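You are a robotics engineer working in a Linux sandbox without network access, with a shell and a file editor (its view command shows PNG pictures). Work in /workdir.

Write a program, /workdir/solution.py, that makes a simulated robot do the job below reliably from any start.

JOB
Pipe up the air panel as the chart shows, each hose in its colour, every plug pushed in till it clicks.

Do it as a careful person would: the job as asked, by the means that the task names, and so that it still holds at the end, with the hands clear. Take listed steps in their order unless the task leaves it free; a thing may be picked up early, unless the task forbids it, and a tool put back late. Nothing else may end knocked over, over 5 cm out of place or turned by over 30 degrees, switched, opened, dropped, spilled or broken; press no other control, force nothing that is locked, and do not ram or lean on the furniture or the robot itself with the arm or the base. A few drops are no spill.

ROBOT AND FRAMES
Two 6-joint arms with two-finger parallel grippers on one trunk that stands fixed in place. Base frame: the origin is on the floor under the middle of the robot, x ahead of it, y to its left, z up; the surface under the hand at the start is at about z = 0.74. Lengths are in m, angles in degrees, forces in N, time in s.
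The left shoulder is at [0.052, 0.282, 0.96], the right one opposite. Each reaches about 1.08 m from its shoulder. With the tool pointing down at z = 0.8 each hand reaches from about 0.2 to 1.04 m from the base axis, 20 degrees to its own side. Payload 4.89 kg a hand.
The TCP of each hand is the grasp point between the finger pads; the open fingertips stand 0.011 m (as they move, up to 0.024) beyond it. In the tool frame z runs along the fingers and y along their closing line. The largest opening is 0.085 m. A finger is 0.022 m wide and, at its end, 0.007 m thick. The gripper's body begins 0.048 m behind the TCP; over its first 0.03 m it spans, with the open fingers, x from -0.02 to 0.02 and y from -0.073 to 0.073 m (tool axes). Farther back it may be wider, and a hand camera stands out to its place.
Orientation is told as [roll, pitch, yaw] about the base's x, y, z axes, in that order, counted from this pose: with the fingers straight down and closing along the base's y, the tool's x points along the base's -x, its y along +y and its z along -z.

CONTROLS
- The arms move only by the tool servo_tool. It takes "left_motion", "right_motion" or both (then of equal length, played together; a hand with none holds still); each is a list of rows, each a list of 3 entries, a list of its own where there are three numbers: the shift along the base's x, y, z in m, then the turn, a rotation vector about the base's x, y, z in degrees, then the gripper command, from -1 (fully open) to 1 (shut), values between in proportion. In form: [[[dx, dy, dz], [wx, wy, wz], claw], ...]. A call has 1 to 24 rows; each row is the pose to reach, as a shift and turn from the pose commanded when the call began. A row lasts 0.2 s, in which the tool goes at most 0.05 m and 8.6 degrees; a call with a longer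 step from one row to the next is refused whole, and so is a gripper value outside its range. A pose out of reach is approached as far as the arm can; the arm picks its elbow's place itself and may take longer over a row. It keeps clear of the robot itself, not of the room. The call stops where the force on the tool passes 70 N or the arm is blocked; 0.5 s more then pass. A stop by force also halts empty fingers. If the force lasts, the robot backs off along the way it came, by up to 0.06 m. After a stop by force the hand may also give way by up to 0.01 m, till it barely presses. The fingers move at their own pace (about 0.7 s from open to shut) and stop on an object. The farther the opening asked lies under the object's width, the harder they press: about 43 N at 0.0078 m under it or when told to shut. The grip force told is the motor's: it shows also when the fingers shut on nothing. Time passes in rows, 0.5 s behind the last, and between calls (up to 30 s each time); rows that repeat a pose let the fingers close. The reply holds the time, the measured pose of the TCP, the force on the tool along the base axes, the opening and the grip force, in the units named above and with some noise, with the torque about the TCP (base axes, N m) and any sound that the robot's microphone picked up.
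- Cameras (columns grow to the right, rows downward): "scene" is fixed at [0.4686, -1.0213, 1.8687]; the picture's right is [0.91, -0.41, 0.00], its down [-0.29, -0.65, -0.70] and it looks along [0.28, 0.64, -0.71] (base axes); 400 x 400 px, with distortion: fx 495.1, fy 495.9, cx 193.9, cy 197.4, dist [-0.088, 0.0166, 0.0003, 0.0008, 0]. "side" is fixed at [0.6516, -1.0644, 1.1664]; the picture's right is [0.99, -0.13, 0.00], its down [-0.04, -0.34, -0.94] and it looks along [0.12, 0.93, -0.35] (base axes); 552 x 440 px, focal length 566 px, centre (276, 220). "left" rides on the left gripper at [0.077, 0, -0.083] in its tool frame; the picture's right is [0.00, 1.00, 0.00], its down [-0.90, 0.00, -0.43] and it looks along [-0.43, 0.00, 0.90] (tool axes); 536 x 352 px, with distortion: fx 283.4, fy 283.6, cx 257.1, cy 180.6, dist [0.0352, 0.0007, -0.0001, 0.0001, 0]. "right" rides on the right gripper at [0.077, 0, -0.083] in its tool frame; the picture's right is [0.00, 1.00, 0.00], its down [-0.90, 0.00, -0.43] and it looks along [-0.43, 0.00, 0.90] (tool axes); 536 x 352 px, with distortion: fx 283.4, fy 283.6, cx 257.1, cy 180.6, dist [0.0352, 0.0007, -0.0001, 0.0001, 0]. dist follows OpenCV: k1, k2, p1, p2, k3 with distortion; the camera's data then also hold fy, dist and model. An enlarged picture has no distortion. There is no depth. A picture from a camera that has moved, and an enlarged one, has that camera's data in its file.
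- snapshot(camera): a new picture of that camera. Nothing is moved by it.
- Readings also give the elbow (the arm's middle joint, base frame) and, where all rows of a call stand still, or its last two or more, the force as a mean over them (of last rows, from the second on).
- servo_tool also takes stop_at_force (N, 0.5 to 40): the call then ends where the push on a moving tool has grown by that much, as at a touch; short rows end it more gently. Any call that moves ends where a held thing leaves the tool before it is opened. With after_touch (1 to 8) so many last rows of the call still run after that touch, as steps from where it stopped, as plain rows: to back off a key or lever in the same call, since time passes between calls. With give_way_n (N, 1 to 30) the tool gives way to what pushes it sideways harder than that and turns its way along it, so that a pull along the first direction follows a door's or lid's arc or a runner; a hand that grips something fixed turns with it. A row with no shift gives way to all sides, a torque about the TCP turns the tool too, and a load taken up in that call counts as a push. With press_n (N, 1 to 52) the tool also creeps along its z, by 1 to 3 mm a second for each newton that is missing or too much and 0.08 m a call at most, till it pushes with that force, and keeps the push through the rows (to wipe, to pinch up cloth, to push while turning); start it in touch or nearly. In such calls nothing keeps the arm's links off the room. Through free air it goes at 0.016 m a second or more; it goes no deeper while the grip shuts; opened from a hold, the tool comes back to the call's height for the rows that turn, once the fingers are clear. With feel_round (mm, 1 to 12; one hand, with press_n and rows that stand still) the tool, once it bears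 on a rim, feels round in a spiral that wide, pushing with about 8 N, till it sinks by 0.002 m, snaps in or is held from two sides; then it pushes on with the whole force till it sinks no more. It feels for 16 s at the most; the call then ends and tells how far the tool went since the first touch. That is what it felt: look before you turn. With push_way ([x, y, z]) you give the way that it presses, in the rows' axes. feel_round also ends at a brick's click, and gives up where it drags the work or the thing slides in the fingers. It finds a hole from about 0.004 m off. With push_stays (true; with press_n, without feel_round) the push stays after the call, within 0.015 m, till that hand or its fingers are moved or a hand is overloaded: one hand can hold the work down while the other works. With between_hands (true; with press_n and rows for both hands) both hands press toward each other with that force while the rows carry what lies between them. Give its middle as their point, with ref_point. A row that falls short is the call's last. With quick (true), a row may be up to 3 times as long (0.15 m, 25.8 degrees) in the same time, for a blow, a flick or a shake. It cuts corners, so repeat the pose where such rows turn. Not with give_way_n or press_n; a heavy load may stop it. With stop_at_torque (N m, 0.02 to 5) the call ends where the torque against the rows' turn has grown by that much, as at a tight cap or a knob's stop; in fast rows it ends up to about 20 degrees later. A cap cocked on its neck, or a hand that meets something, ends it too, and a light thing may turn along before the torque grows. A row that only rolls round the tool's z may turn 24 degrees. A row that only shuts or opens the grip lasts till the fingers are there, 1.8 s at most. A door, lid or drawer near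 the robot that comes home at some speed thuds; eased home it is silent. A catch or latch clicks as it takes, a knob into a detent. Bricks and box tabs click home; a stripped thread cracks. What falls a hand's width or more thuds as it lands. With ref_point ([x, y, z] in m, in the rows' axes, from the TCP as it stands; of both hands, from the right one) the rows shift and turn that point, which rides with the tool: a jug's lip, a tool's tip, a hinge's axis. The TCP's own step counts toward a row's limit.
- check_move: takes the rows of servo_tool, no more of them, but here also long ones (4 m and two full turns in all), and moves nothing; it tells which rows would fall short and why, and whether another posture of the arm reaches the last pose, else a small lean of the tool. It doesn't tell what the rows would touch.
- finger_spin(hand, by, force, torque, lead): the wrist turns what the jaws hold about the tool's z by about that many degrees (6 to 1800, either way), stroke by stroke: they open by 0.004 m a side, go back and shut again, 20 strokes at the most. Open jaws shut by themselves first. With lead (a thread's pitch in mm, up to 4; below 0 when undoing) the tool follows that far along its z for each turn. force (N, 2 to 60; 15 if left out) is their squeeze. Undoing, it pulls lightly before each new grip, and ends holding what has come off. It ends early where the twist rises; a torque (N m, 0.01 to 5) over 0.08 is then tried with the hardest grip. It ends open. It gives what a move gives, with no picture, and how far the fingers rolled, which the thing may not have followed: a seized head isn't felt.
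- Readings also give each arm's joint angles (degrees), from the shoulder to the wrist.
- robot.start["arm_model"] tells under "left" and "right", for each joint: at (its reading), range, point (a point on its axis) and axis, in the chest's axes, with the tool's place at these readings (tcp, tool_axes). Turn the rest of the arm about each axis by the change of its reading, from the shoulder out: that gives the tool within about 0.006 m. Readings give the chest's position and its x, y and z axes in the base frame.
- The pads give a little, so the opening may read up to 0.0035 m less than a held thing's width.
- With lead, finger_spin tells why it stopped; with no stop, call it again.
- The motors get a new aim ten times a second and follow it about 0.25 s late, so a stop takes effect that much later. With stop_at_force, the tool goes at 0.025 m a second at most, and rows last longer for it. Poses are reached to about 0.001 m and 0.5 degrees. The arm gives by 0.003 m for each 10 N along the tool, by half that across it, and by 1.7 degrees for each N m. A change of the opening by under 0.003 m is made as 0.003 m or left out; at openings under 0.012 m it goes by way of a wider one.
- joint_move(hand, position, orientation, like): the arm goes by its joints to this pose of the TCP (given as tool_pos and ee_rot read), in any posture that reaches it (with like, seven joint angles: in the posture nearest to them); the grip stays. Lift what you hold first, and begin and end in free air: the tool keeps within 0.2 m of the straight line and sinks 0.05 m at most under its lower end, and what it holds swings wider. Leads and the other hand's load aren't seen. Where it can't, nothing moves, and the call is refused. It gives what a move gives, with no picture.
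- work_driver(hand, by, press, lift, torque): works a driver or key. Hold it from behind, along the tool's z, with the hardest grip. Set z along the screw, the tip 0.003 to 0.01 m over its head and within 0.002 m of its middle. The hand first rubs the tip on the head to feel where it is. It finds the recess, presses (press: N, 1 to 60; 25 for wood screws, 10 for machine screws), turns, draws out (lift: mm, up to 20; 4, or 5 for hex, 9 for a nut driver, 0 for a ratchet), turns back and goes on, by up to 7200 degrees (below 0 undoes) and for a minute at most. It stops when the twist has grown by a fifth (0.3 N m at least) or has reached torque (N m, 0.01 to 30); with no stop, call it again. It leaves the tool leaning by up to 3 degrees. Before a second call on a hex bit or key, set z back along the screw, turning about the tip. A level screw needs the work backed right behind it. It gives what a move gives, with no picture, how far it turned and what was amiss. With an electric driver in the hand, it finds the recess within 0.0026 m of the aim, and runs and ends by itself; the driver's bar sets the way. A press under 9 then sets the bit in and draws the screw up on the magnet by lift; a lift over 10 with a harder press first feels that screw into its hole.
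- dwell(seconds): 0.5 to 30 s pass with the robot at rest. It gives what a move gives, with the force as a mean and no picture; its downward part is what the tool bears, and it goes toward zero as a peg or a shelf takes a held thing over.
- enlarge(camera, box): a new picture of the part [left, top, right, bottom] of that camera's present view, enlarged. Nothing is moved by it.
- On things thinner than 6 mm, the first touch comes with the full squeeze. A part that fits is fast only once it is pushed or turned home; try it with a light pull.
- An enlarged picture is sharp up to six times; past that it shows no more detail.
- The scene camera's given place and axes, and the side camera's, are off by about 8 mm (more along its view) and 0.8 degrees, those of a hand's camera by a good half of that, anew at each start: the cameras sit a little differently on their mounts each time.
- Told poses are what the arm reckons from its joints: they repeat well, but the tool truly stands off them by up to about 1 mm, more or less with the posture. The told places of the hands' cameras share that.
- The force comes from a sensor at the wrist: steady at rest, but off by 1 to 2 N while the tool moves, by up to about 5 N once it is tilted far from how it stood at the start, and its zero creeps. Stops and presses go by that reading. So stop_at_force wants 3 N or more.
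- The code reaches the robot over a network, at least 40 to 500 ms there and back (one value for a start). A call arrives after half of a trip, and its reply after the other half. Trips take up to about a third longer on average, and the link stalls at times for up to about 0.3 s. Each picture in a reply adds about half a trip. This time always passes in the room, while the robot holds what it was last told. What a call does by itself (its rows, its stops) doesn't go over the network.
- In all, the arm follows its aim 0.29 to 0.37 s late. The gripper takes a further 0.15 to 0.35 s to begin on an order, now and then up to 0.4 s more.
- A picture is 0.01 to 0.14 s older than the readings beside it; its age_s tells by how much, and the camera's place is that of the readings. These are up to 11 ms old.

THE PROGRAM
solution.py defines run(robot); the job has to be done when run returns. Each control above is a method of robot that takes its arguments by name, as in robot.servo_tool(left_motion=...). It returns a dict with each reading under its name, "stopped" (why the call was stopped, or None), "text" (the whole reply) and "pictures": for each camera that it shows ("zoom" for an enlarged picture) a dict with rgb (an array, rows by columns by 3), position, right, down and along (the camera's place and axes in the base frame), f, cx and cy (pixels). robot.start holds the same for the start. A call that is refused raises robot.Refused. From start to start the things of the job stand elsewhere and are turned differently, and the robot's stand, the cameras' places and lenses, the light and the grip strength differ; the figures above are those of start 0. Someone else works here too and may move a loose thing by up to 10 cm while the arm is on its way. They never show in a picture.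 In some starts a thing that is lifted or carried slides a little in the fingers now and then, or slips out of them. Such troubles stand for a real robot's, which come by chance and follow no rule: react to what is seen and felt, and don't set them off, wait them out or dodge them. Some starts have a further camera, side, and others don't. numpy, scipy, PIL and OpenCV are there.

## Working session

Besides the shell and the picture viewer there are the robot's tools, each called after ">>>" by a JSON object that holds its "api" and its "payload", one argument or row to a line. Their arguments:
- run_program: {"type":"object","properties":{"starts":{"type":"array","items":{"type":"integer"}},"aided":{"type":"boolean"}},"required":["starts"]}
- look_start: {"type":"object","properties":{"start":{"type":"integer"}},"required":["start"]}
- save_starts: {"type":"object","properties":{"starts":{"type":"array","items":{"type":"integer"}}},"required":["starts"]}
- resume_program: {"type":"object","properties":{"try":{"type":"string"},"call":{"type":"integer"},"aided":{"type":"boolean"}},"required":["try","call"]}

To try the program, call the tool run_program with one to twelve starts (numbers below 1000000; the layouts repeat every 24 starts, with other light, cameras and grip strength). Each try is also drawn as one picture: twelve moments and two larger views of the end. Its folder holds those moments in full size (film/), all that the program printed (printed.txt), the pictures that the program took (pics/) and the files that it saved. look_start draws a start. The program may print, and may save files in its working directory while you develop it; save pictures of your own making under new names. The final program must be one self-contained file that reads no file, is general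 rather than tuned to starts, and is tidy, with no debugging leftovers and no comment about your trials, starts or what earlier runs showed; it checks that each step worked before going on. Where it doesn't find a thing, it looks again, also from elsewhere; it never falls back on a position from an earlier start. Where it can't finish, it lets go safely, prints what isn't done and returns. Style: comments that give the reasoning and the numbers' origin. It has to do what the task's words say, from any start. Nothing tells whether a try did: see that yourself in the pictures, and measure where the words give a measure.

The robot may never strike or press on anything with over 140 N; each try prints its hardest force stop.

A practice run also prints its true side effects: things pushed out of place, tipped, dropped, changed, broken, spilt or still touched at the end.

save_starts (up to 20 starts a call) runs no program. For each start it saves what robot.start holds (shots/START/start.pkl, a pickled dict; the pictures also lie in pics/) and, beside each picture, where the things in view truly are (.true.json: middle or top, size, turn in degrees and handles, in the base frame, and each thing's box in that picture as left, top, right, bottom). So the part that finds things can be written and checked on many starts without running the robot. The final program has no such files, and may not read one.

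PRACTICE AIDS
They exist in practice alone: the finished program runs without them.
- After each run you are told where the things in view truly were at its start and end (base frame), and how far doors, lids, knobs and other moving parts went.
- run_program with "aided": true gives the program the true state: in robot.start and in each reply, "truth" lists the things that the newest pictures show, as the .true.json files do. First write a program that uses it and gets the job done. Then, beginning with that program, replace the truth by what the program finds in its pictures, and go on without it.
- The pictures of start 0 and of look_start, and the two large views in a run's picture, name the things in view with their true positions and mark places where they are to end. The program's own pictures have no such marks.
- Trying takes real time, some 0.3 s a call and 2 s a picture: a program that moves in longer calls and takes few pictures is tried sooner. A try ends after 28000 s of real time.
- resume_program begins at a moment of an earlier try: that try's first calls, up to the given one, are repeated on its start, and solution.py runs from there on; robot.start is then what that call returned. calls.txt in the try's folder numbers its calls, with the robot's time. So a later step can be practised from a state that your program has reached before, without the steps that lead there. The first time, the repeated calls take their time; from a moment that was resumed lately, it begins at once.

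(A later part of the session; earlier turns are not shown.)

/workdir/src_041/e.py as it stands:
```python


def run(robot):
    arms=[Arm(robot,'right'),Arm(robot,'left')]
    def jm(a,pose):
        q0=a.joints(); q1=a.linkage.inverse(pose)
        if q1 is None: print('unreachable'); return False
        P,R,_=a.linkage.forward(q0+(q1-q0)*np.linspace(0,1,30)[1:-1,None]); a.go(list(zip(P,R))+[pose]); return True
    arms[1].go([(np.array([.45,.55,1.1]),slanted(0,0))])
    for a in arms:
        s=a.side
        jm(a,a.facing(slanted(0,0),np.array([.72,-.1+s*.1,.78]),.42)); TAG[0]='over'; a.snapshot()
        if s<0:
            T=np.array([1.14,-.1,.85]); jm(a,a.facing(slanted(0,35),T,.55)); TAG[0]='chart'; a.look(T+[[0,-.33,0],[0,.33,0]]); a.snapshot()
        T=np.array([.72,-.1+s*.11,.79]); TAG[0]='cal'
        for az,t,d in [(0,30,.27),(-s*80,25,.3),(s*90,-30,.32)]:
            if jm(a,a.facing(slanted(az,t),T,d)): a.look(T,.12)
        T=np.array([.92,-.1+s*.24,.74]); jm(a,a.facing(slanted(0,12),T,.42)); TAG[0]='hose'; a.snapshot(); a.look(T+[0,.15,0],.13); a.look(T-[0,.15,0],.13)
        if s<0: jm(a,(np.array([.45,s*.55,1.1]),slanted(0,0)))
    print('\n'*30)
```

```bash
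cd /workdir; cat src/p5*
```

```text
# ---------------------------------------------------------------------------------------------
# One arm getting about and looking round
# ---------------------------------------------------------------------------------------------

def straight(start, end):
    """Poses 2 cm apart along the straight way from start to end."""
    count = int(dist(start[0], end[0]) / 0.02) + 1
    return [blend(start, end, (k + 1) / count) for k in range(count)]


def shifted(pose, shift):
    return pose[0] + shift, pose[1]


class Scout:
    """An arm that knows the room: it plans its ways and finds things."""

    def __init__(self, arm, room):
        self.arm, self.room, self.side = arm, room, arm.side
        self.panel = None

    def joints_along(self, poses):
        """Joint angles from the present aim through these poses, each leg straight in the
        joints; None if a pose is out of reach."""
        marks = [self.arm.linkage.inverse(pose) for pose in poses]
        if any(mark is None for mark in marks):
            return None
        start = self.arm.linkage.inverse(self.arm.aim, -1)
        marks = [self.arm.joints() if start is None else start] + marks
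        legs = [np.linspace(a, b, int(np.abs(b - a).max() / 2) + 2)[1:] for a, b in zip(marks, marks[1:])]
        return np.concatenate([marks[:1]] + legs)

    def drive(self, choices, pace=1.0):
        """Go the first of these ways that is as clear as its two ends allow, else the clearest."""
        best, least = None, np.inf
        for poses in choices:
            joints = self.joints_along(poses)
            if joints is None:
                continue
            hard, soft = self.room.clearance(self.arm, joints, max(self.arm.opening, self.arm.width()))
            lack = [max(min(0.016, gaps[0], gaps[-1]) - 0.001 - gaps.min(), 0) for gaps in (hard, soft)]
            if (hard.min() > 0 or not lack[0]) and 10 * lack[0] + lack[1] < least:
                best, least = joints, 10 * lack[0] + lack[1]
            if least < 0.005:
                break
        if best is None:
            raise Setback(f"the {self.arm.name} arm has no clear way")
        if least >= 0.005: note('TIGHT way', least)  #DBG
        tcp, axes, _ = self.arm.linkage.forward(best[1:])
        self.arm.go(zip(tcp, axes), pace)

    def reachable(self, pose):
        """The pose, drawn toward the arm's foot as far as it takes to be reached."""
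        back = unit((self.arm.linkage.foot - pose[0]) * [1, 1, 0])
        for distance in np.arange(0, 0.3, 0.02):
            if self.arm.linkage.inverse(shifted(pose, back * distance), 1) is not None:
                return shifted(pose, back * distance)
        return pose

    def raised(self, pose, height):
        lift = (self.panel.bench if self.panel else BENCH_Z) + height - pose[0][2]
        return self.reachable(shifted(pose, UP * lift)) if lift > 0 else pose

    def travel(self, pose, hop=False):
        """Go to a pose over the top of the fitted hoses; a short hop may stay low."""
        start = self.arm.aim
        choices = []
        for height in (0,) * hop + (ARCH_H + 0.05, ARCH_H + 0.13, ARCH_H + 0.21):
            up, over = self.raised(start, height), self.raised(pose, height)
            choices += [straight(start, up) + [over] + straight(over, pose), [up, over, pose]]
        self.drive(choices)

    def park(self):
        """Out of the other arm's way, and clear of the bench."""
        self.travel((np.array([0.45, 0.55 * self.side, 1.1]), slanted(0, 0)))

    def vantage(self, target, distance, azimuths, tilt):
        """A pose that faces the target, tilted more than asked only where reach demands it."""
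        for lean, farther, azimuth in itertools.product(range(tilt, 56, 5), (1, 1.2), azimuths):
            pose = self.arm.facing(slanted(azimuth, lean), target, distance * farther)
            if np.all(self.room.room_at(self.arm, pose, self.arm.opening, 2) > [0.02, 0]):
                return pose
        return None

    def visit(self, target, distance, azimuths, tilt, hop=False):
        """Go and face a target; tells whether that could be done."""
        pose = self.vantage(target, distance, azimuths, tilt)
        if pose is not None:
            self.travel(pose, hop)
        return pose is not None

    def locate_panel(self):
        """Find the panel, and calibrate this hand's camera on its ports."""
        arm, side = self.arm, self.side
        TAG[0] = 'over'  #DBG
        if self.room.panel:
            spots = [self.room.panel.at(0.05, 0.1 * side + v, PORT_H) for v in (0, -0.1, 0.1)]
        else:
            spots = [[x, y * side, BENCH_Z + PORT_H] for x in (0.72, 0.55, 0.88) for y in (0.15, -0.05, 0.35)]
        for spot in spots:
            if self.visit(np.array(spot), 0.42, [0], 0):
                views = [arm.snapshot()]
                panel = find_panel(views[0])
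                if panel:
                    break
        else:
            raise Setback("the panel was not found")
        self.room.panel = panel
        # Views from three sides tell a shift of the mount from a turn; a near one fixes its depth.
        TAG[0] = 'cal'  #DBG
        middle = panel.at(0.05, 0.11 * side, PORT_H)
        for azimuth, tilt, distance in ((90 * side, -30, 0.32), (-80 * side, 25, 0.30), (0, 30, 0.27)):
            if self.visit(middle, distance, [panel.yaw + azimuth], tilt):
                views.append(arm.look(middle, 0.12))
        near = panel.port((side, "A"))
        if self.visit(near, 0.17, [panel.yaw], 10, hop=True):
            views.append(arm.look(near, 0.045))
        fix = arm.fix
        for within in (0.012, 0.003):
            sightings = []
            for view, key in itertools.product([View(view.picture, fix) for view in views], PORTS):
                mouth = None if key in self.room.filled else find_mouth(view, panel.port(key), within)
                if mouth is not None:
                    sightings.append((view.picture, key, view.project(mouth)))
            if len(sightings) < 10 or len({id(picture) for picture, _, _ in sightings}) < 3:
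                raise Setback("too few ports were seen to calibrate the camera")
            fix, panel, miss = calibrate(sightings, panel)
            note('cal', len(sightings), fix, panel.origin, panel.yaw, miss)  #DBG
        if miss > 0.001:
            raise Setback("the views of the panel do not agree")
        arm.fix, self.panel, self.room.panel = fix, panel, panel
        dump(kind='cal', arm=arm.name, origin=panel.origin, yaw=panel.yaw)  #DBG

    def study_chart(self):
        """Read the chart behind the panel; returns its list of (colour, port, port)."""
        TAG[0] = 'chart'  #DBG
        for v, distance in ((0, 0.55), (-0.15, 0.6), (0.15, 0.6), (0, 0.45), (-0.35, 0.6), (0.35, 0.6)):
            target = self.panel.at(0.45, v, 0.11)
            if self.visit(target, distance, [self.panel.yaw], 35):
                found = read_chart(self.arm.snapshot(), self.panel.bench)
                found = found or read_chart(self.arm.look(target, 0.22), self.panel.bench)
                if found:
                    self.room.chart, wiring = found
                    dump(kind='chart', origin=found[0].origin, yaw=found[0].yaw)  #DBG
                    return wiring
        raise Setback("the chart could not be read")

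    def scan(self, spot, distance, border):
        """A view of a spot from as steeply above as can be; None if there is no such pose."""
        self.arm.opening = Arm.FULL_OPENING     # keeps the fingers at the picture's corners
        toward = azimuth_of(spot - self.arm.linkage.foot)
        if not self.visit(spot, distance, [self.panel.yaw, toward], -10):
            return None
        return self.room.veiled(self.arm.look(spot, border))

    def examine(self, plug, sight, azimuth, tilt):
        """Measure a plug from close by. Returns it and points of what lies round it.

        Two views from 0.1 apart give its height and pitch too: it may lie on another hose, or
        be held up at the back by its own.
        """
        arm = self.arm
        arm.opening = 0.07
        for distance in (0.2, 0.28, 0.36):
            middle = self.vantage(plug.centre, distance, [azimuth, self.panel.yaw], tilt)
            if middle:
                poses = [self.reachable(shifted(middle, d * middle[1][:, 1])) for d in (-0.05, 0.05)]
                if all(np.all(self.room.room_at(arm, pose, arm.opening) > [0.012, 0]) for pose in poses):
                    break
        else:
            raise Setback("the plug can't be seen from close by")
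        views = []
        for pose in poses:
            self.travel(pose, hop=bool(views))
            views.append(self.room.veiled(arm.look([plug.centre, plug.centre + 0.03 * sight], 0.048)))
        seen = pinpoint(views, plug, sight)
        if seen is None:
            raise Setback("the plug is not where it was seen")
        floor = self.panel.floor(seen.centre)
        if abs(seen.centre[2] - floor - BODY_FLAT) < 0.0015 and abs(seen.pitch()) < 4:
            seen = Plug.lying(seen.colour, [*seen.centre[:2], floor + BODY_FLAT], azimuth_of(seen.axis))
        # Seen from one side, a raised plug seems to lie beside its true place.
        view = views[-1]
        place = view.at_height(view.project(seen.centre), floor + BODY_FLAT)
        seeming = Plug.lying(seen.colour, place, azimuth_of(seen.axis))
        return seen, clutter_round(seeming, *find_lying(view, self.panel))


# ---------------------------------------------------------------------------------------------
# One arm fitting hoses
# ---------------------------------------------------------------------------------------------

HOME = np.zeros(3), np.eye(3)
STEM_LEN = TIP - BODY_HALF
GRIPPED = 0.0115, 0.0165    # a body's 13 to 15 mm, with what the pads give
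AJAR = 0.026                # frees a body by 5 mm a side, and still fits between its neighbours
PINCH = 0.024               # takes in a traced hose, which may be off by up to 10 mm
SEATED = 0.0009             # a plug may click and still jam 2 mm short, which reads as 1 to 2
# Which ways the hand may face, outward from straight ahead, at a port with hoses round it: the
# front row is served from the front, the second from the outer side, where it is still free.
AZIMUTHS = (20, 0, 35, -20, -40), (-90, -75, -105, -60, -45, -120)


class Fitter(Scout):
    """An arm that takes plugs and puts them into ports."""

    def __init__(self, arm, room):
        super().__init__(arm, room)
        self.held = None        # the plug in the hand, in tool axes
        self.laid = False       # whether the hose in work was last put down beside the panel
        self.fetched = False    # whether it has just been raked in or drawn out
        self.failed = []        # where taking a plug or a hose has gone wrong
        self.unsure = set()     # ports that have to be looked at before going on

    def outboard(self, u, v, height=0.0):
        """A place on this arm's half, v counted outward."""
        return self.panel.at(u, v * self.side, height)

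    def trail_end(self, key):
        """Where a hose's loose end should lie once the other is in this port: outward of it, in
        line with the lane between the two rows of ports."""
        return self.outboard(0.05, abs(PORTS[key][1]) + 0.255)

    def done_beyond(self, colour):
        """Whether the other half has its hose of this colour already."""
        return any(key[0] != self.side and held == colour for key, held in self.room.filled.items())

    # Taking a plug -----------------------------------------------------------------------------

    def failures(self, point):
        """How often taking something from about this point has gone wrong."""
        return sum(dist(point, place) < 0.03 for place in self.failed)

    def choose(self, colour, spots, distance, border, rate):
        """Scan spots for the plug that is best to take. Returns the cost, and the plug with the
        line of sight it was seen on and the hand's azimuth, or None if there is none.
        rate(view, plug) is the extra cost of taking a plug.

        The longer the search, the costlier a plug it settles for.
        """
        best = np.inf, None
        for spot, enough in zip(spots, itertools.chain([0.7, 4], itertools.repeat(AWKWARD))):
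            view = self.scan(spot, distance, border)
            plugs, hoses = find_lying(view, self.panel) if view else ([], {})
            note('scan', spot, [(p.colour, self.panel.local(p.centre).round(3).tolist(), round(azimuth_of(p.axis)), round(float(p.doubt), 1), round(float(p.score), 2)) for p in plugs])  #DBG
            for plug in plugs:
                extra = rate(view, plug) if plug.colour == colour else np.inf
                if extra < np.inf:
                    cost, grasp = best_grasp(self.arm, self.room, plug, clutter_round(plug, plugs, hoses))
                    # A plug that seems out of reach among the fixtures may in fact lie on them.
                    cost = min(cost, 15) + plug.doubt + extra
                    cost += (2.5 + plug.doubt) * self.failures(plug.centre)
                    note('option', plug.centre, round(cost, 2), grasp and (grasp.twist, grasp.tilt, grasp.direct))  #DBG
                    if cost < best[0]:
                        best = cost, (plug, unit(view.position - plug.centre),
                                      grasp.azimuth if grasp else self.panel.yaw)
            if best[0] < enough:
                break
        return best

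    def trespass(self, plug):
        """The extra cost of taking a plug whose hose may be the other half's.

        A hose lies nearly straight, so its middle is half its length behind a plug. One that
        lies toward the other half is left to the other arm, unless that has its own already.
        """
        middle = self.panel.local(plug.centre - plug.axis * (HOSE_LEN / 2 + TAIL))[1] * self.side
        return 0 if self.done_beyond(plug.colour) else 100 * max(0.07 - middle, 0)

    def choose_hose(self, colour):
        """Either end of this half's loose hose of a colour."""
        def rate(_, plug):
            # Where its hose is hidden or out of the picture, a plug may point either way.
            return max(self.trespass(plug), self.trespass(plug.flipped()) * (plug.doubt >= 2))

        TAG[0] = 'survey ' + colour  #DBG
        # A scan takes in about 0.3 by 0.45: first behind the panel, then beside and on it, and
        # last the bench's far corner, its end and the other half.
        places = [(0.24, 0.42), (0.24, 0.10), (0.02, 0.46), (0.02, 0.14),
                  (0.42, 0.55), (0.2, 0.68), (0.2, -0.2)]
        if self.laid:
            places.insert(0, places.pop(2))
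        return self.choose(colour, [self.outboard(*place) for place in places], 0.40, 0.15, rate)

    def choose_end(self, colour, anchor):
        """The loose end of the hose that hangs on the port anchor."""
        top = self.panel.port(anchor) + UP * (BODY_HALF + TAIL)
< truncated lines 290-621 >
...(joints, axis=0)).max() < 120:
                break
        else:
            raise Setback("the hose can't be taken anywhere")
        note('pinch', self.panel.local(pose[0]), round(facing), flip, length, 'sweep', round(sweep), round(swing))  #DBG
        self.pinch(pose)
        # The farther out the grip, the lower it has to come for the plug to rest on the bench.
        downs = [(np.append(arc[-1][0][:2], self.panel.bench + PAD_END + height), arc[-1][1])
                 for height in np.arange(0.5 * (HOSE_LEN - length), 0.15, 0.01)]
        down = next((pose for pose in downs if self.room.room_at(arm, pose, PINCH)[0] > 0.008), arc[-1])
        self.drive([[shifted(pose, 0.03 * UP)] + arc + [down]], 0.5)
        watch_side(self.arm, 'drawn')  #DBG
        arm.grip(PINCH)
        arm.go([shifted(arm.aim, 0.05 * UP)], 0.6)

    def fetch(self, colour, plug):
        """Bring a loose hose to where it can be taken; plug is its end, if one was seen."""
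        if plug is None or self.trespass(plug) > AWKWARD:
            print(f"The {colour} hose's ends don't show; looking for it on the panel")
            self.lift_out(colour, self.outboard(0.03, 0.16))
        elif self.panel.local(plug.centre)[0] > PLATE[1] and self.failures(plug.centre) < 4:
            print(f"The {colour} hose is hard to get at; raking it in")
            self.rake(plug)
        else:
            print(f"The {colour} hose is hard to get at; lifting it out")
            self.lift_out(colour, plug.centre)

    # Plugging it in ----------------------------------------------------------------------------

    def line_up(self, key, azimuth):
        """Stand the held plug's tip 7 mm over the port's mouth; returns where the mouth is.

        Plug and ring are measured from one pose, so errors in the camera's place drop out.
        """
        arm, port = self.arm, self.panel.port(key)
        TAG[0] = f'port {key}'  #DBG
        mouth = port
        arm.go([self.over_port(azimuth, mouth, 0.010)], 0.5)
        for _ in range(3):
            self.measure()
            home = self.over_port(azimuth, port, -STEM_LEN)
            if not self.fit_to_plug_in() or self.room.room_at(arm, home, AJAR, but=key)[0] < 0:
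                raise Setback("the plug has slid so that it can't be pushed home")
            view = arm.look(port, 0.018)
            seen, share = fit_ring(view, port)
            note('ring', (seen - port) @ turn(UP, azimuth) * 1000, round(share, 2))  #DBG
            dump(kind='ring', seen=seen, port=port, share=share, azimuth=azimuth)  #DBG
            if share > 0.5:
                # The ring's size tells its distance only about as well as the calibration does.
                sight = unit(seen - view.position)
                mouth = seen - 0.5 * sight * ((seen - port) @ sight)
            wanted = self.over_port(azimuth, mouth, 0.007)
            miss = dist(wanted[0], arm.pose()[0])
            swing = np.linalg.norm(turn_between(wanted[1], arm.pose()[1]))
            arm.go([wanted], 0.5)
            if miss < 0.007 and swing < 7:
                break
        return mouth

    def press(self, distance):
        """Push the held plug down by so far; tells whether it clicked.

        The catch takes about 14 N, under which the arm gives by up to 7 mm. A canted stem jams,
        and a weak grip slides before a straight push frees it. So if there is no click, the plug
        is twisted to and fro under a harder push, of up to the 30 N that push fits may take.
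        """
        arm, (p, axes), tip = self.arm, self.arm.aim, self.plug().tip()
        arm.follow([(p - (distance + 0.006) * UP, axes)], stop_at_force=22)
        note('push', self.plug().tip()[2] - self.panel.bench - PORT_H, self.arm.heard(), self.arm.width(), self.arm.reading[self.arm.name + '_finger_force'])  #DBG
        if "snap" not in arm.heard() and arm.width() > GRIPPED[0]:
            spins = [turn(UP, angle) for angle in (4, 4, -4, -4) * 3 + (0,)]
            drops = distance + np.linspace(0.006, 0.012, len(spins))
            arm.servo([(tip + spin @ (p - tip) - drop * UP, spin @ axes) for spin, drop in zip(spins, drops)],
                      stop_at_force=30)
            note('push twist', self.plug().tip()[2] - self.panel.bench - PORT_H, self.arm.heard(), self.arm.width())  #DBG
        return "snap" in arm.heard()

    def push_home(self, key, azimuth):
        """Put the held plug into a port and push till it clicks."""
        arm = self.arm

        def depth():
            return mouth[2] - self.plug().tip()[2]

        for spiral in (2, 3, 4):
            mouth = self.line_up(key, azimuth)
            # The stem slides in for 5 mm with under 7 N; a hard push on the rim would throw it
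            # out of the fingers. So it is tried gently, and felt for if it bears on the rim.
            arm.follow([self.over_port(azimuth, mouth, -0.007)], stop_at_force=7)
            note('probe', depth(), (self.plug().tip() - mouth) @ turn(UP, azimuth) * 1000, (arm.force() @ turn(UP, azimuth)).round(1))  #DBG
            if depth() < 0.0028:
                arm.servo([arm.aim] * 2, press_n=9, push_way=[0, 0, -1], feel_round=spiral)
                note('felt', depth(), (self.plug().tip() - mouth) @ turn(UP, azimuth) * 1000)  #DBG
                # The spiral may go on with the tip already caught, which cants the plug so that
                # it jams. The aim is true to a millimetre, so any more drift is taken back.
                drift = (self.plug().tip() - mouth) * [1, 1, 0]
                if "snap" not in arm.heard() and np.linalg.norm(drift) > 0.0012:
                    arm.follow([shifted(arm.aim, 0.0006 * unit(drift) - drift)])
            if "snap" in arm.heard() or (depth() > 0.0028 and self.press(STEM_LEN - depth())):
                return
            if arm.width() < GRIPPED[0]:
                raise Setback("the plug slipped out of the fingers")
            arm.follow([shifted(arm.aim, UP * (depth() + 0.010))], stop_at_force=12)
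        raise Setback("the plug did not click")

    def let_go(self):
        """Open a little, and draw the fingers back the way they point."""
        self.arm.grip(AJAR)
        self.held = None
        self.arm.go([shifted(self.arm.aim, 0.02 * UP - 0.06 * self.arm.aim[1][:, 2])], 0.6)

    def plug_in(self, key, azimuth):
        self.unsure.add(key)
        self.push_home(key, azimuth)
        self.room.filled[key] = self.held.colour
        self.let_go()

    # Checking the work -------------------------------------------------------------------------

    def lift_at(self, key, colour):
        """How far the plug in a port stands off its ring; infinite if there is none.

        The gap only shows in a flat view. Since a hose may hide it, bad news is checked from
        other sides; it takes most of the views that show the plug to overrule it.
        """
        arm, mouth = self.arm, self.panel.port(key)
        middle, lifts, verdict = mouth + BODY_HALF * UP, [], None
        TAG[0] = f'seat {key}'  #DBG
        for azimuth in (None, 0, -22, 22):
            if azimuth is None:
                # Right after letting go, the hand is already in a good place.
                camera = arm.camera()
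                sight = middle - camera.position
                placed = (np.linalg.norm(sight) < 0.23 and angle_between(sight, -UP) > 58
                          and angle_between(sight * [1, 1, 0], level(self.heading())) < 6)
            else:
                arm.opening = 0.06
                # The second row is seen from farther off, since the hand stays in front of the first.
                distance = 0.2 + 1.1 * PORTS[key][0]
                placed = self.visit(middle, distance, [self.panel.yaw + azimuth * self.side], 53, hop=True)
            if placed:
                lifts.append(fit_seated(arm.look(middle, 0.03), mouth, colour))
                note('lift', key, azimuth, round(lifts[-1] * 1000, 1))  #DBG
                verdict = np.median([lift for lift in lifts if lift < np.inf] or [np.inf])
                if verdict < SEATED:
                    break
        if verdict is None:
            raise Setback(f"port {key[1]} can't be seen")
        return verdict

    def reseat(self, key, colour, lift):
        """Take hold of a plug that stands proud of its port, and push it home. The catch clicks
        only if it had let go altogether, so it is the next look that tells."""
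        arm, model = self.arm, Plug.lying(colour, UP, 0)
        self.held = model.carried(Grasp(model, 0, 0, -45, 0, 0).pose, HOME)
        try:
            azimuth = self.approach(key, AZIMUTHS[PORTS[key][0] > 0])
            pose = self.over_port(azimuth, self.panel.port(key), lift - STEM_LEN)
            arm.opening = AJAR
            self.travel(shifted(pose, 0.02 * UP - 0.06 * pose[1][:, 2]), hop=True)
            arm.follow([pose], stop_at_force=6)
            if dist(arm.pose()[0], pose[0]) < 0.004:
                arm.grip(0)
                if GRIPPED[0] < arm.width() < GRIPPED[1]:
                    self.press(lift)
            self.let_go()
        finally:
            self.held = None

    def verify(self, key, colour):
        """Look at a port and note what it holds; a plug that is not home is pushed again."""
        lift = self.lift_at(key, colour)
        self.room.filled.pop(key, None)
        if lift < np.inf:
            self.room.filled[key] = colour
        if SEATED <= lift < np.inf:
            self.reseat(key, colour, lift)
        else:
            self.unsure.discard(key)

    # A whole hose ------------------------------------------------------------------------------

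    def fit_first(self, colour, key):
        cost, choice = self.choose_hose(colour)
        # An awkward plug gets its turn only once fetching it out has not helped.
        self.fetched = choice is None or (cost > AWKWARD and not self.fetched)
        if self.fetched:
            return self.fetch(colour, choice and choice[0])
        direct = self.take(*choice, trespass=cost + 3)
        self.laid = False
        if not direct:
            return self.lay_down(None)
        azimuth = self.approach(key, (0, -20, 20, -40, -60))
        self.lift_clear()
        self.trail(key, azimuth)
        self.plug_in(key, azimuth)

    def fit_second(self, colour, anchor, key):
        cost, choice = self.choose_end(colour, anchor)
        self.fetched = choice is None or (cost > AWKWARD and not self.fetched)
        if self.fetched:
            print(f"The {colour} hose's loose end can't be taken where it is; drawing it out")
            return self.draw_out(colour, anchor)
        if not self.take(*choice):
            return self.lay_down(anchor)
        azimuth = self.approach(key, AZIMUTHS[PORTS[key][0] > 0])
        self.bring_round(anchor, key, azimuth)
        self.plug_in(key, azimuth)

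    def recover(self, anchor=None):
        """After a setback, get the hand empty and free."""
        arm = self.arm
        if self.held is not None and arm.width() > GRIPPED[0]:
            with suppress(Setback):
                return self.lay_down(anchor)
        self.held = None
        with suppress(Setback):
            arm.grip(max(AJAR, arm.width()))
            arm.follow([self.reachable(shifted(arm.aim, 0.04 * UP))], 0.6)

    def insist(self, step, tries=3):
        """Do a step that needs an empty hand, again after a setback; the last one is passed on."""
        for _ in range(tries - 1):
            try:
                return step()
            except Setback as setback:
                print(f"{setback}; trying again")
                self.recover()
        return step()

    def fit_hose(self, colour, ends):
        """Work on a hose till both ends are seen to be home, or till the tries are used up.
        Each step starts from what the ports are known to hold, so any of them can be repeated."""
        self.failed, self.fetched = [], False
        # Four steps do a hose when all goes well.
        for _ in range(16):
            anchor = next((key for key in ends if key in self.room.filled), None)
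            empty = [key for key in ends if key not in self.room.filled]
            unsure = [key for key in ends if key in self.unsure]
            try:
                if unsure:
                    self.verify(unsure[0], colour)
                elif anchor is None:
                    self.fit_first(colour, ends[0])
                elif empty:
                    self.fit_second(colour, anchor, empty[0])
                else:
                    return
            except Setback as setback:
                print(f"{colour} hose {ends[0][1]}-{ends[1][1]}: {setback}")
                note('SETBACK', setback)  #DBG
                watch_side(self.arm, 'setback')  #DBG
                self.recover(anchor)


# ---------------------------------------------------------------------------------------------
# The job
# ---------------------------------------------------------------------------------------------

def in_working_order(wiring):
    """The chart's hoses as (colour, ends).

    A hose starts at its outermost port in the front row, so that its other end can be laid
    beside the panel. The innermost go first: the hand then never reaches across a fitted one.
    """
    hoses = [(colour, sorted(ends, key=lambda key: (PORTS[key][0], -abs(PORTS[key][1]))))
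             for colour, *ends in wiring]
    return sorted(hoses, key=lambda hose: abs(PORTS[hose[1][0]][1]))


def pipe_up(fitters):
    """Fit all hoses. Since work on one may tug at the others, go over them all again till a
    round finds nothing to do."""
    hoses = None
    fitters[1].insist(fitters[1].park)
    for _ in range(4):
        grips = [fitter.arm.grips for fitter in fitters]
        for fitter in fitters:
            if fitter.panel is None:
                fitter.insist(fitter.locate_panel)
            hoses = hoses or in_working_order(fitter.insist(fitter.study_chart))
            for colour, ends in hoses:
                if ends[0][0] == fitter.side:
                    fitter.unsure.update(key for key in ends if key in fitter.room.filled)
                    fitter.fit_hose(colour, ends)
            fitter.insist(fitter.park)
        if grips == [fitter.arm.grips for fitter in fitters]:
            break


def run(robot):
    room = Room()
    fitters = [Fitter(Arm(robot, name), room) for name in ("right", "left")]
    try:
        pipe_up(fitters)
    except Setback as setback:
        print(f"Giving up: {setback}")
        for fitter in fitters:
            fitter.recover()
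            with suppress(Setback):
                fitter.park()
    missing = [f"{'pusher' if key[0] > 0 else 'gate'} {key[1]}" for key in PORTS
               if key not in room.filled or any(key in fitter.unsure for fitter in fitters)]
    print("Not done: " + ", ".join(missing) if missing else "All plugs clicked and were seen to be home.")
```

```bash
cd /workdir; sed -n 288,625p src/p5.py
```

```text
        """The loose end of the hose that hangs on the port anchor."""
        top = self.panel.port(anchor) + UP * (BODY_HALF + TAIL)

        def rate(view, plug):
            # A raised plug seems farther off than it is; 0.04 allows for that.
            if dist(plug.centre, top) > HOSE_LEN + TAIL + 0.04:
                return np.inf
            if joined(view, colour, plug.centre, top):
                return 0
            # Where the hose can't be traced, a plug near the middle may be the other half's.
            alone = self.done_beyond(colour) or self.panel.local(plug.centre)[1] * self.side > 0.17
            return 5 if alone else np.inf

        TAG[0] = 'end ' + colour  #DBG
        foot = self.panel.at(*PORTS[anchor])
        spots = [foot + 0.15 * level(self.panel.yaw + a * self.side) for a in (80, 20, -40, -100, 160)]
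        return self.choose(colour, spots, 0.38, 0.15, rate)

    def take(self, plug, sight, azimuth, trespass=np.inf):
        """Grip a plug and lift it a little; tells whether it can go straight to its port.
        trespass is the most that is put up with once the plug is seen from close by."""
        arm = self.arm
        TAG[0] = 'close ' + plug.colour  #DBG
        # Glare on a face can spoil a view, so each new try looks from another angle.
        tilt = (-20, 5, -35)[self.failures(plug.centre) % 3]
        self.failed.append(plug.centre)
        seen, clutter = self.examine(plug, sight, azimuth, tilt)
        if self.trespass(seen) > trespass:
            raise Setback("the plug turns out to be the other half's")
        _, grasp = best_grasp(arm, self.room, seen, clutter)
        cost = _  #DBG
        if grasp is None:
            raise Setback("the plug can't be reached")
        note('grasp', self.panel.local(seen.centre), round(azimuth_of(seen.axis)), round(seen.pitch()), 'moved', seen.centre - plug.centre, round(cost, 2), grasp.twist, grasp.tilt, round(grasp.opening, 3), grasp.direct)  #DBG
        dump(kind='grasp', plug=pl(seen), pose=grasp.pose)  #DBG
        arm.opening = grasp.opening
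        self.travel(grasp.backed(0.03), hop=True)
        arm.go([grasp.backed(0.016)])
        arm.follow([grasp.pose], stop_at_force=5)
        note('down', arm.pose()[0] - grasp.pose[0])  #DBG
        if (arm.pose()[0] - grasp.pose[0]) @ grasp.up > 0.0055:
            raise Setback("the fingers came down on something")
        arm.grip(0)
        if not GRIPPED[0] < arm.width() < GRIPPED[1]:
            raise Setback(f"the fingers shut to {arm.width() * 1000:.0f} mm, which is no plug")
        self.held = seen.carried(arm.pose(), HOME)
        arm.go([shifted(arm.aim, 0.02 * UP)], 0.5)
        TAG[0] = 'held'  #DBG
        self.measure(may_be_reversed=True)
        self.failed.pop()
        return self.fit_to_plug_in()

    def plug(self):
        """The held plug in the base frame."""
        return self.held.carried(HOME, self.arm.pose())

    def measure(self, may_be_reversed=False):
        """Find how the plug sits between the pads now."""
        self.held = between_pads(self.held, self.arm.width())
        prior = self.plug()
        view = self.arm.look(prior.at([[-TAIL - 0.002, 0, 0], [TIP, 0, 0]]), 0.007)
        if may_be_reversed and hose_behind(view, prior) < -0.12:
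            prior = prior.flipped()
        plug, share = fit_held(view, prior)
        note('measure', round(share, 2), (plug.centre - prior.centre) @ prior.axes * 1000, turn_between(prior.axes, plug.axes) @ prior.axes, 'w', self.arm.width(), 'behind', round(hose_behind(view, plug), 2))  #DBG
        dump(kind='measure', plug=pl(plug), share=share)  #DBG
        if share < 0.35:
            raise Setback("the plug does not show between the fingers")
        self.held = plug.carried(self.arm.pose(), HOME)

    def slant(self):
        """The angle from the fingers' direction to the held plug's, toward the camera."""
        return np.degrees(np.arctan2(self.held.axis[0], self.held.axis[2]))

    def fit_to_plug_in(self):
        """Whether the plug sits so that it can be pushed home: at a slant that keeps the hand
        off the panel, with the pads over enough of the body and not far past its front."""
        pad = np.array([[x, 0, PAD_END] for x in (-PAD_HALF, PAD_HALF)]) - self.held.centre
        body = self.held.centre + np.outer(np.arange(-0.0115, 0.012, 0.001), self.held.axis)
        covered_mm = np.sum((np.abs(body[:, 0]) < PAD_HALF) & (body[:, 2] < PAD_END))
        note('hold', 'slant', round(self.slant()), 'covered', covered_mm, 'past', round(((pad @ self.held.axis).max() - BODY_HALF) * 1000, 1))  #DBG
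        return 28 < self.slant() < 64 and covered_mm >= 5 and (pad @ self.held.axis).max() < BODY_HALF + 0.006

    # Carrying it -------------------------------------------------------------------------------

    def heading(self):
        """The hand's azimuth, as slanted takes it."""
        return azimuth_of(np.cross(self.arm.aim[1][:, 1], UP))

    def holding(self, azimuth, pitch, centre):
        """The pose that has the held plug's centre there, its stem pitch degrees below level and
        its hose leaving toward azimuth."""
        if self.slant() > 0:
            axes = slanted(azimuth, self.slant() - 90 + pitch)
        else:
            axes = slanted(azimuth + 180, self.slant() + 90 - pitch)
        return centre - axes @ self.held.centre, axes

    def over_port(self, azimuth, mouth, height):
        """The pose that stands the held plug with its tip so high over a port's mouth."""
        _, axes = self.holding(azimuth, 90, mouth)
        return mouth + UP * height - axes @ self.held.tip(), axes

    def approach(self, key, azimuths):
        """The first of these azimuths from which the held plug can be pushed home there."""
        azimuths, port = self.panel.yaw + self.side * np.array(azimuths), self.panel.port(key)
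        gaps = [min(self.room.room_at(self.arm, self.over_port(azimuth, port, height), AJAR, 2, key)[0]
                    for height in (-STEM_LEN, 0.06)) for azimuth in azimuths]
        note('approach', key, np.round(gaps, 4))  #DBG
        best = np.argmax(np.minimum(gaps, 0.008))
        if gaps[best] < 0.001:
            raise Setback("the plug sits so that it can't be brought to its port")
        return azimuths[best]

    def lift_clear(self):
        """Lift the held plug till the hose's other end hangs free, and stand the hand upright."""
        start = self.arm.aim
        up = self.raised(start, 0.18)
        top = self.raised((start[0], slanted(self.heading(), 0)), 0.37)
        self.drive([straight(start, up) + [top], [up, top]], 0.7)

    def trail(self, key, azimuth):
        """Bring a hanging hose's upper plug to its port, and so lay the rest of it out.

        The hose bows over from the upright plug, and its end hangs 0.055 ahead of it with the tip
        0.267 below, swinging by some 0.04. The bench ends 0.09 in front of the ports and 0.65 to
        the side, so the end is landed well inside that. Then the hand comes down at a slant, which
        tips the lower plug over, and drags it in low till it is in line with the lane.
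        """
        u, v = np.abs(PORTS[key])
        aside = 0.055 * (level(self.panel.yaw) - level(azimuth))
        far = self.outboard(0.04, 0.53) + aside
        high = self.raised((far, slanted(azimuth, 0)), 0.37)
        landing = [self.holding(azimuth, 90, far + height * UP) for height in (0.29, 0.245)]
        self.drive([[high] + landing], 0.6)
        # A swinging end can bounce off the bench and out past its edge. With the hand still this
        # high it swings back, and is at rest within two of its one-second swings.
        self.arm.wait(1.5)
        low = PORT_H + TIP + 0.018
        way = [self.outboard(0.015, 0.45, 0.21) + aside, self.outboard(-0.02, 0.39, 0.14),
               self.outboard(-0.02, 0.32, low), self.outboard(u, v, low)]
        self.drive([[self.holding(azimuth, 90, point + rise * UP) for point in way]
                    for rise in (0, 0.05)], 0.5)

    def near_anchor(self, anchor, toward):
        """A point for the held plug that leaves the hose slack: a pull of 8 N unseats the plug
        at its other end."""
        port = self.panel.port(anchor)
        return port + 0.16 * unit((toward - port) * [1, 1, 0]) + 0.12 * UP

    def bring_round(self, anchor, key, azimuth):
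        """Bring a hose's second plug over its port, on an arc round the first so that the hose
        keeps a wide bend. A half turn goes by the front, where the hose stays ahead of the hand."""
        start, foot, port = self.arm.aim, self.panel.port(anchor), self.panel.port(key)
        bearing = azimuth_of(start[0] - foot)
        sweep = self.side * ((self.side * (azimuth_of(port - foot) - bearing) + 150) % 360 - 150)
        swing = (azimuth - self.heading() + 180) % 360 - 180

        def along(t, rise):
            radius = np.interp(t, (0, 1), (0.16, dist(port, foot)))
            height = 0.12 + rise if t < 1 else TIP + 0.06
            return self.holding(azimuth - (1 - t) * swing, np.interp(t, (0, 0.6), (40, 90)),
                                foot + radius * level(bearing + t * sweep) + height * UP)

        first = straight(start, shifted(start, 0.04 * UP))
        self.drive([first + [self.reachable(along(t, rise)) for t in np.linspace(0, 1, 5)]
                    for rise in (0, 0.04)], 0.6)

    def laying_way(self):
        """A spot beside the panel, an azimuth, and a way down to the spot that leaves a hanging
        hose drawn out toward that azimuth."""
        spot, azimuth = self.outboard(0.01, 0.38), self.panel.yaw + 40 * self.side
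        return spot, azimuth, [spot + out * level(azimuth) + high * UP
                               for out, high in ((0.30, 0.35), (0.29, 0.28), (0.18, 0.14))]

    def lay_down(self, anchor):
        """Lay the held plug where it can be taken straight to a port, its hose drawn out behind."""
        arm, start = self.arm, self.arm.aim
        if anchor is None:
            self.lift_clear()
            first = []
            spot, azimuth, points = self.laying_way()
        else:
            spot, azimuth = self.trail_end(anchor), self.panel.yaw - 90 * self.side
            first = straight(start, shifted(start, 0.04 * UP))
            points = [self.near_anchor(anchor, toward) for toward in (start[0], spot)]
        spot[2] = self.panel.floor(spot) + BODY_FLAT
        down = self.holding(azimuth, 0, spot)
        upright = slanted(azimuth + 180 * (self.slant() < 0), 0)
        way = [self.reachable((point, upright)) for point in points]
        self.drive([first + way + [shifted(down, 0.03 * UP)]], 0.6)
        arm.follow([shifted(down, -0.002 * UP)], stop_at_force=4)
        arm.grip(AJAR)
        self.held, self.laid = None, anchor is None
        arm.go([shifted(arm.aim, 0.04 * UP)], 0.6)

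    # Fetching a loose end out of an awkward place ----------------------------------------------

    def rake(self, plug):
        """Draw a loose plug toward the arm, with the shut fingers behind its hose.

        For a grip the hand must stand across the hose. For this it may point outward, which
        reaches 0.1 farther and keeps it off the chart.
        """
        arm, bench = self.arm, self.panel.bench
        self.failed.append(plug.centre)
        out = level(azimuth_of(plug.axis) + 90)
        out *= np.sign(out @ (plug.centre - arm.linkage.foot))
        for pull, behind, tilt, beyond, flip in itertools.product(
                (0.10, 0.05), (0.04, 0.07, 0.0), range(10, 66, 9), (0.025, 0.015), (1, -1)):
            axes = slanted(azimuth_of(flip * out), flip * tilt)
            heel = plug.centre - behind * plug.axis + beyond * out
            start = np.append(heel[:2], bench + 0.0005) - axes @ [flip * PAD_HALF, 0, PAD_END], axes
            end = shifted(start, -(pull + beyond) * out)
            if all(np.all(self.room.room_at(arm, pose, 0.006, 1) > [0.003, -0.025])
                   for pose in [shifted(start, 0.03 * UP), start] + straight(start, end)):
                break
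        else:
            raise Setback("there is no room to rake the hose in")
        note('rake', plug.centre, pull, behind, beyond, tilt, flip)  #DBG
        arm.opening = 0.006
        self.travel(shifted(start, 0.03 * UP))
        # Felt for, the bench's height is surer than the 4 mm that the hose stands over it.
        arm.follow([shifted(start, -0.002 * UP)], stop_at_force=3)
        arm.go([shifted(arm.aim, 0.0005 * UP)])
        watch_side(self.arm, 'rake0')  #DBG
        arm.follow([shifted(arm.aim, end[0] - start[0])], stop_at_force=12)
        watch_side(self.arm, 'rake1')  #DBG
        arm.go([shifted(arm.aim, 0.04 * UP)], 0.6)

    def surround(self, spot):
        """Views of what lies round a spot, from three places that are not in line."""
        self.arm.opening = Arm.FULL_OPENING
        TAG[0] = 'trace'  #DBG
        views = []
        for tilt, aside in ((20, 0), (-10, -0.07), (-10, 0.07)):
            pose = self.vantage(spot, 0.38, [self.panel.yaw], tilt)
            if pose is None:
                raise Setback("the hose can't be seen from three places")
            self.travel(self.reachable(shifted(pose, aside * pose[1][:, 1])), hop=True)
            views.append(self.room.veiled(self.arm.look(spot, 0.17)))
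        return views

    def pinches(self, views, colour, points, numbers):
        """Poses in which the fingers can take a traced hose at these of its points, each with
        the hand's turn from the hose's way and the length of hose up to there. They keep their
        order, but those among the fitted hoses or where a try has failed come last."""
        dump(kind='trace', points=points)  #DBG
        others = np.concatenate([hose_points(views, c, self.panel.bench) for c in HUES if c != colour])
        # Fingers that shut right behind a plug can wedge it against the panel.
        bodies, found = points[bulk(views, colour, points) > 0.5], []
        for k, flip in itertools.product(numbers, (0, 180)):
            point, onward = points[k], unit(points[k + 2] - points[k - 2])
            _, v, height = self.panel.local(point)
            if (height > -0.002 and v * self.side > 0.03 and abs(onward[2]) < 0.85
                    and np.all(dist(bodies, point) > 0.035)):
                tips = max(point[2] - 0.010, self.panel.floor(point) + 0.0005)
                pose = np.append(point[:2], tips + PAD_END), slanted(azimuth_of(onward) + flip, 0)
                gap, arch_gap = self.room.room_at(self.arm, pose, PINCH, 2)
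                if gap > 0.003 and not caught(pose, PINCH, others, 0):
                    cost = max(-0.025 - arch_gap, 0) + 0.05 * self.failures(pose[0])
                    found.append((cost, (pose, flip, k * STEP)))
        note('pinches', len(points), [(round(c, 3), p[1], round(p[2], 3)) for c, p in found])  #DBG
        return [pinch for _, pinch in sorted(found, key=lambda entry: entry[0])]

    def pinch(self, pose):
        """Shut the fingers on a hose."""
        arm = self.arm
        self.failed.append(pose[0])
        arm.opening = PINCH
        self.travel(shifted(pose, 0.03 * UP))
        arm.follow([pose], stop_at_force=5)
        arm.grip(0)
        if not 0.0012 < arm.width() < 0.006:
            raise Setback(f"the fingers shut to {arm.width() * 1000:.0f} mm, which is no hose")

    def lift_out(self, colour, spot):
        """Take the loose hose that lies near a spot by its length, lift it off what it lies on,
        and lay it beside the panel. This is for one that has fallen among the fixtures."""
        # The views take in less on the robot's side of their spot than beyond it.
        arm, views = self.arm, self.surround(spot - 0.06 * level(self.panel.yaw))
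        starts = hose_points(views, colour, self.panel.bench)
        # The other half's hose of this colour may lean over the middle.
        own = self.panel.local(starts)[:, 1] * self.side > 0.06
        starts = starts[own & (dist(starts[:, :2], spot[:2]) < 0.15)]
        if not len(starts):
            raise Setback("no loose hose of its colour was found")
        points = trace_hose(views, colour, starts, np.zeros(3))
        # Least hangs down from the middle. But a plug that is over the bench's edge hooks under
        # it, unless it is drawn straight up.
        u = self.panel.local(points)[:, 0]
        best = u.argmin() if u.min() < PLATE[0] - 0.02 else len(points) / 2
        numbers = sorted(range(4, len(points) - 4), key=lambda k: abs(k - best))
        pinches = self.pinches(views, colour, points, numbers)
        if not pinches:
            raise Setback("the hose can't be taken anywhere")
        pose = pinches[0][0]
        note('lift_out', self.panel.local(pose[0]), pinches[0][1:])  #DBG
        self.pinch(pose)
        # A plug may hook under a fitted hose, which gives way at 8 N.
        if arm.follow([self.raised(pose, 0.37)], stop_at_force=7):
            arm.follow([shifted(pose, 0.01 * UP)], stop_at_force=5)
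            raise Setback("the hose is caught on something")
        watch_side(self.arm, 'lifted')  #DBG
        # Held square to its way down, both its halves trail behind.
        spot, azimuth, way = self.laying_way()
        way.append(spot + (PAD_END + 0.018) * UP)
        headings = sorted((azimuth - 90, azimuth + 90), key=lambda a: -level(a) @ level(self.heading()))
        self.drive([[self.reachable((point, slanted(a, 0))) for point in way] for a in headings], 0.6)
        arm.grip(PINCH)
        self.laid = True
        arm.go([shifted(arm.aim, 0.05 * UP)], 0.6)
        watch_side(self.arm, 'laid')  #DBG

    def draw_out(self, colour, anchor):
        """Take a hose that hangs on the port anchor by its length, and swing it out beside the
        panel. This is for an end that lies among the fixtures, or hangs over the bench's edge."""
        arm, foot = self.arm, self.panel.at(*PORTS[anchor])
        views, rise = self.surround(foot), PORT_H + BODY_HALF + TAIL
        points = trace_hose(views, colour, [foot + rise * UP], UP)
        # The farther out the better. Under 0.1 from the port a grip has no say over the end,
        # and the last 0.03 are the plug's.
        numbers = range(min(len(points) - 3, int((HOSE_LEN - 0.03) / STEP)), int(0.1 / STEP), -1)
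        outward = azimuth_of(self.trail_end(anchor) - foot)
        for pose, flip, length in self.pinches(views, colour, points, numbers):
            # It goes round by the back, away from the edge, with a quarter of the length slack.
            bearing, facing = azimuth_of(pose[0] - foot), azimuth_of(np.cross(pose[1][:, 1], UP))
            sweep = self.side * ((self.side * (outward - bearing) + 130) % 360 - 130)
            swing = sweep + (outward + flip - facing - sweep + 180) % 360 - 180
            hub = foot + UP * (rise + 0.35 * length)
            arc = [(hub + 0.65 * length * level(bearing + t * sweep), slanted(facing + t * swing, 0))
                   for t in np.linspace(0, 1, 5)]
            joints = [arm.linkage.inverse(point, 2) for point in [pose] + arc]
            if all(q is not None for q in joints) and np.abs(np.diff(joints, axis=0)).max() < 120:
                break
        else:
            raise Setback("the hose can't be taken anywhere")
        note('pinch', self.panel.local(pose[0]), round(facing), flip, length, 'sweep', round(sweep), round(swing))  #DBG
```

```bash
cd /workdir; cat src/p3.py src/h262.py src/dbg.py; cat edit.py; cat e.py | head -20
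```

```text
# ---------------------------------------------------------------------------------------------
# One arm: its moves, its fingers and its camera
# ---------------------------------------------------------------------------------------------

class Arm:
    ROW_SHIFT, ROW_TURN = 0.048, 8.2    # just under what one row may do
    FULL_OPENING = 0.085

    def __init__(self, robot, name):
        self.robot, self.name = robot, name
        self.side = 1 if name == "left" else -1
        self.linkage = Linkage(robot.start, name)
        self.reading = robot.start
        self.aim = self.pose()
        self.opening = self.FULL_OPENING
        self.fix = np.zeros(6)
        self.grips = 0      # how often the fingers were worked, that is, something was handled
        self.lens = robot.start["pictures"][name]
        told, (p, axes) = View(self.lens), self.pose()
        self.mount = axes.T @ (told.position - p), axes.T @ told.axes

    def pose(self):
        rolled = Rotation.from_euler("xyz", self.reading[self.name + "_ee_rot"], degrees=True)
        return np.array(self.reading[self.name + "_tool_pos"]), rolled.as_matrix() @ slanted(0, 0)

    def joints(self):
        return np.delete(self.reading[self.name + "_joint angles"], 2)

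    def width(self):
        return self.reading[self.name + "_width"]

    def force(self):
        return np.array(self.reading.get(self.name + "_mean force", self.reading[self.name + "_force"]))

    def heard(self):
        return str(self.reading.get("heard", ""))

    def call(self, control, **arguments):
        try:
            return getattr(self.robot, control)(**arguments)
        except self.robot.Refused as refusal:
            raise Setback(f"{control} was refused: {refusal}") from refusal

    def servo(self, poses, **options):
        """One call of servo_tool through these poses; tells why it stopped, or None."""
        claw = float(np.clip(1 - 2 * self.opening / self.FULL_OPENING, -1, 1))
        rows = [[(p - self.aim[0]).tolist(), turn_between(self.aim[1], axes).tolist(), claw]
                for p, axes in poses]
        self.reading = self.call("servo_tool", **{self.name + "_motion": rows}, **options)
        stopped = self.reading["stopped"]
        # Rows count from the pose last commanded, which a stop or a press sets to where the tool is.
        self.aim = self.pose() if stopped or "press_n" in options else poses[-1]
        log(self, len(rows), options)  #DBG
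        return stopped

    def follow(self, way, pace=1.0, **options):
        """Go through the poses of a way, cut into rows; tells why it stopped, or None."""
        def length(a, b):
            return max(dist(a[0], b[0]) / self.ROW_SHIFT,
                       np.linalg.norm(turn_between(a[1], b[1])) / self.ROW_TURN) / pace

        way = [self.aim] + list(way)
        marks = np.cumsum([0] + [length(a, b) + 1e-6 for a, b in zip(way, way[1:])])
        poses = []
        for at in np.linspace(0, marks[-1], int(marks[-1]) + 2)[1:]:
            k = min(np.searchsorted(marks, at), len(way) - 1)
            poses.append(blend(way[k - 1], way[k], (at - marks[k - 1]) / (marks[k] - marks[k - 1])))
        for part in np.array_split(np.arange(len(poses)), (len(poses) + 23) // 24):
            stopped = self.servo([poses[k] for k in part], **options)
            if stopped:
                return stopped
        return None

    def go(self, way, pace=1.0):
        """Like follow, for a way that should be free: any stop is a setback."""
        stopped = self.follow(way, pace)
        if stopped:
            raise Setback(f"the {self.name} arm was stopped: {stopped}")
        if dist(self.pose()[0], self.aim[0]) > 0.0025:
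            self.aim = self.pose()

    def grip(self, opening):
        self.opening = opening
        self.grips += 1
        self.servo([self.aim])

    def wait(self, seconds):
        self.call("dwell", seconds=seconds)

    def camera(self, pose=None):
        """A view without a new picture: where the camera is, or would be at this pose."""
        p, axes = pose or self.pose()
        right, down, along = (axes @ self.mount[1]).T
        told = dict(self.lens, position=p + axes @ self.mount[0], right=right, down=down, along=along)
        return View(told, self.fix)

    def facing(self, axes, target, distance):
        """The pose with these axes that has the target in the part of the picture that is free
        of fingers, 14 degrees above its middle."""
        sight = self.mount[1] @ [0, -np.sin(np.radians(14)), np.cos(np.radians(14))]
        return target - axes @ (self.mount[0] + sight * distance), axes

    def look(self, points, border=0.0):
        """An enlarged picture that holds these points with a border round them."""
        camera = self.camera()
        points = np.atleast_2d(points)
        pixels, pad = camera.project(points), border * camera.scale(points)[:, None]
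        low, high = (pixels - pad).min(0), (pixels + pad).max(0)
        low, high = np.clip(low, 0, camera.size), np.clip(high, 0, camera.size)
        # The box gets the picture's shape; past six times an enlargement shows no more.
        half = camera.size * np.clip(np.max((high - low) / camera.size), 1 / 6, 1) / 2
        middle = np.clip((low + high) / 2, half, camera.size - half)
        box = np.concatenate([middle - half, middle + half]).round().astype(int).tolist()
        reply = self.call("enlarge", camera=self.name, box=box)
        view = View(reply["pictures"]["zoom"], self.fix)
        keep(self, view, reply)  #DBG
        return view

    def snapshot(self):
        reply = self.call("snapshot", camera=self.name)
        view = View(reply["pictures"][self.name], self.fix)
        keep(self, view, reply)  #DBG
        return view

import time
def setup(robot, start=262, name='left', fix=(0.001,0.0008,0.0113,-0.0054,0.0013,-0.0061), origin=(0.7144,-0.0502,0.7408), yaw=0.17, held=True):
    now = robot.start
    first = pickle.load(open(f'/workdir/shots/{start}/start.pkl', 'rb'))
    class R:
        def __getattr__(self, n): return first if n == 'start' else getattr(robot, n)
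    room = Room()
    f = Fitter(Arm(R(), name), room)
    f.arm.reading = now; f.arm.aim = f.arm.pose(); f.arm.opening = 0 if f.arm.width() < 0.017 else f.arm.width()
    f.arm.fix = np.array(fix)
    room.panel = f.panel = Panel(origin, yaw)
    if name == 'left':
        for c, ks in (('blue', ('P', 'AIR')), ('green', ('A', 'OUT')), ('orange', ('B', 'IN'))):
            for k in ks: room.filled[(-1, k)] = c
    if held:
        model = Plug.lying('blue', UP, 0)
        f.held = model.carried(Grasp(model, 0, 0, -45, 0, 0).pose, HOME)
    return f
def ends(robot, f, colour='blue', cam='side'):
    t = robot.snapshot(camera=cam)['truth']
    P = [x for x in t if x['name'] == colour + ' plug' and x['centre'][1] * f.side > -0.02 and dist(x['centre'], f.arm.pose()[0]) > 0.05]
    return [(f.panel.local(x['centre']).round(3).tolist(), x['yaw'], x['tilt']) for x in P]


_N = [0]
TAG = ['']
_T = [0.0]
np.set_printoptions(precision=4, suppress=True, linewidth=200)
def note(*a):
    with open('log.txt', 'a') as f: print(f'[{_T[0]:.1f}]', *a, file=f)
def log(arm, n, options):
    r = arm.reading; _T[0] = r['time']
    note(f"   {arm.name[0]} n={n} {options or ''} p={r[arm.name+'_tool_pos']} q={np.round(arm.joints()).astype(int).tolist()} F={arm.force().round(1).tolist()} w={arm.width()} {r.get('heard','')} {(r['stopped'] or '')[:160]}")
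def keep(arm, view, reply):
    _N[0] += 1
    view.n = _N[0]
    pickle.dump(dict(picture=view.picture, fix=arm.fix, pose=arm.pose(), arm=arm.name, tag=TAG[0], width=arm.width(), mount=arm.mount, time=arm.reading['time'], truth=reply.get('truth')), open(f"k{_N[0]:03d}.pkl", "wb"))
    note(f"   pic k{_N[0]:03d} {TAG[0]}")
def dump(**k):
    with open('dump.pkl', 'ab') as f: pickle.dump(dict(k, n=_N[0], time=_T[0]), f)
def pl(p): return p.colour, p.centre, p.axes
def watch_side(arm, tag):
    TAG[0] = tag
    cam = 'scene'
    v = View(arm.robot.start['pictures'][cam]); c = v.project(arm.pose()[0] * [1, 1, 0] + [0, 0, .85]); h = 65
    c = np.clip(c, h, v.size - h)
    r = arm.robot.enlarge(camera=cam, box=[int(x) for x in (*(c - h), *(c + h))]); keep(arm, View(r['pictures']['zoom']), r)
def sub(f,old,new,count=1):
    s=open('src/'+f).read()
    assert s.count(old)>=1,(f,old)
    assert count!=1 or s.count(old)==1,('many',f,old)
    open('src/'+f,'w').write(s.replace(old,new))
def between(f,a,b,new):
    s=open('src/'+f).read(); i=s.index(a); j=s.index(b,i) if b else len(s)
    open('src/'+f,'w').write(s[:i]+new+s[j:])
from edit import *
sub('p2.py','''def pinpoint(views''','''def bulk(views, colour, points):
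    """How thickly the colour lies round these points in all the views: about 0.8 in the middle
    of a plug's body, and 0.3 on a hose."""
    middle = np.mean(np.reshape(points, (-1, 3)), axis=0)
    return np.min([sample(cv2.GaussianBlur(view.mask(colour).astype(np.float32), (0, 0),
                                           0.005 * view.scale(middle)), view.project(points))
                   for view in views], axis=0)


def pinpoint(views''')
between('p2.py',"    # Under this blur a body's middle","    best = (fill","    fill = bulk(views, guess.colour, tries)\n")
sub('p5.py','''        found = []
''','''        # Fingers that shut right behind a plug can wedge it against the panel.
        bodies, found = points[bulk(views, colour, points) > 0.5], []
''')
sub('p5.py','''            if height > -0.002 and v * self.side > 0.03 and abs(onward[2]) < 0.85:
''','''            if (height > -0.002 and v * self.side > 0.03 and abs(onward[2]) < 0.85
                    and np.all(dist(bodies, point) > 0.035)):
''')
```

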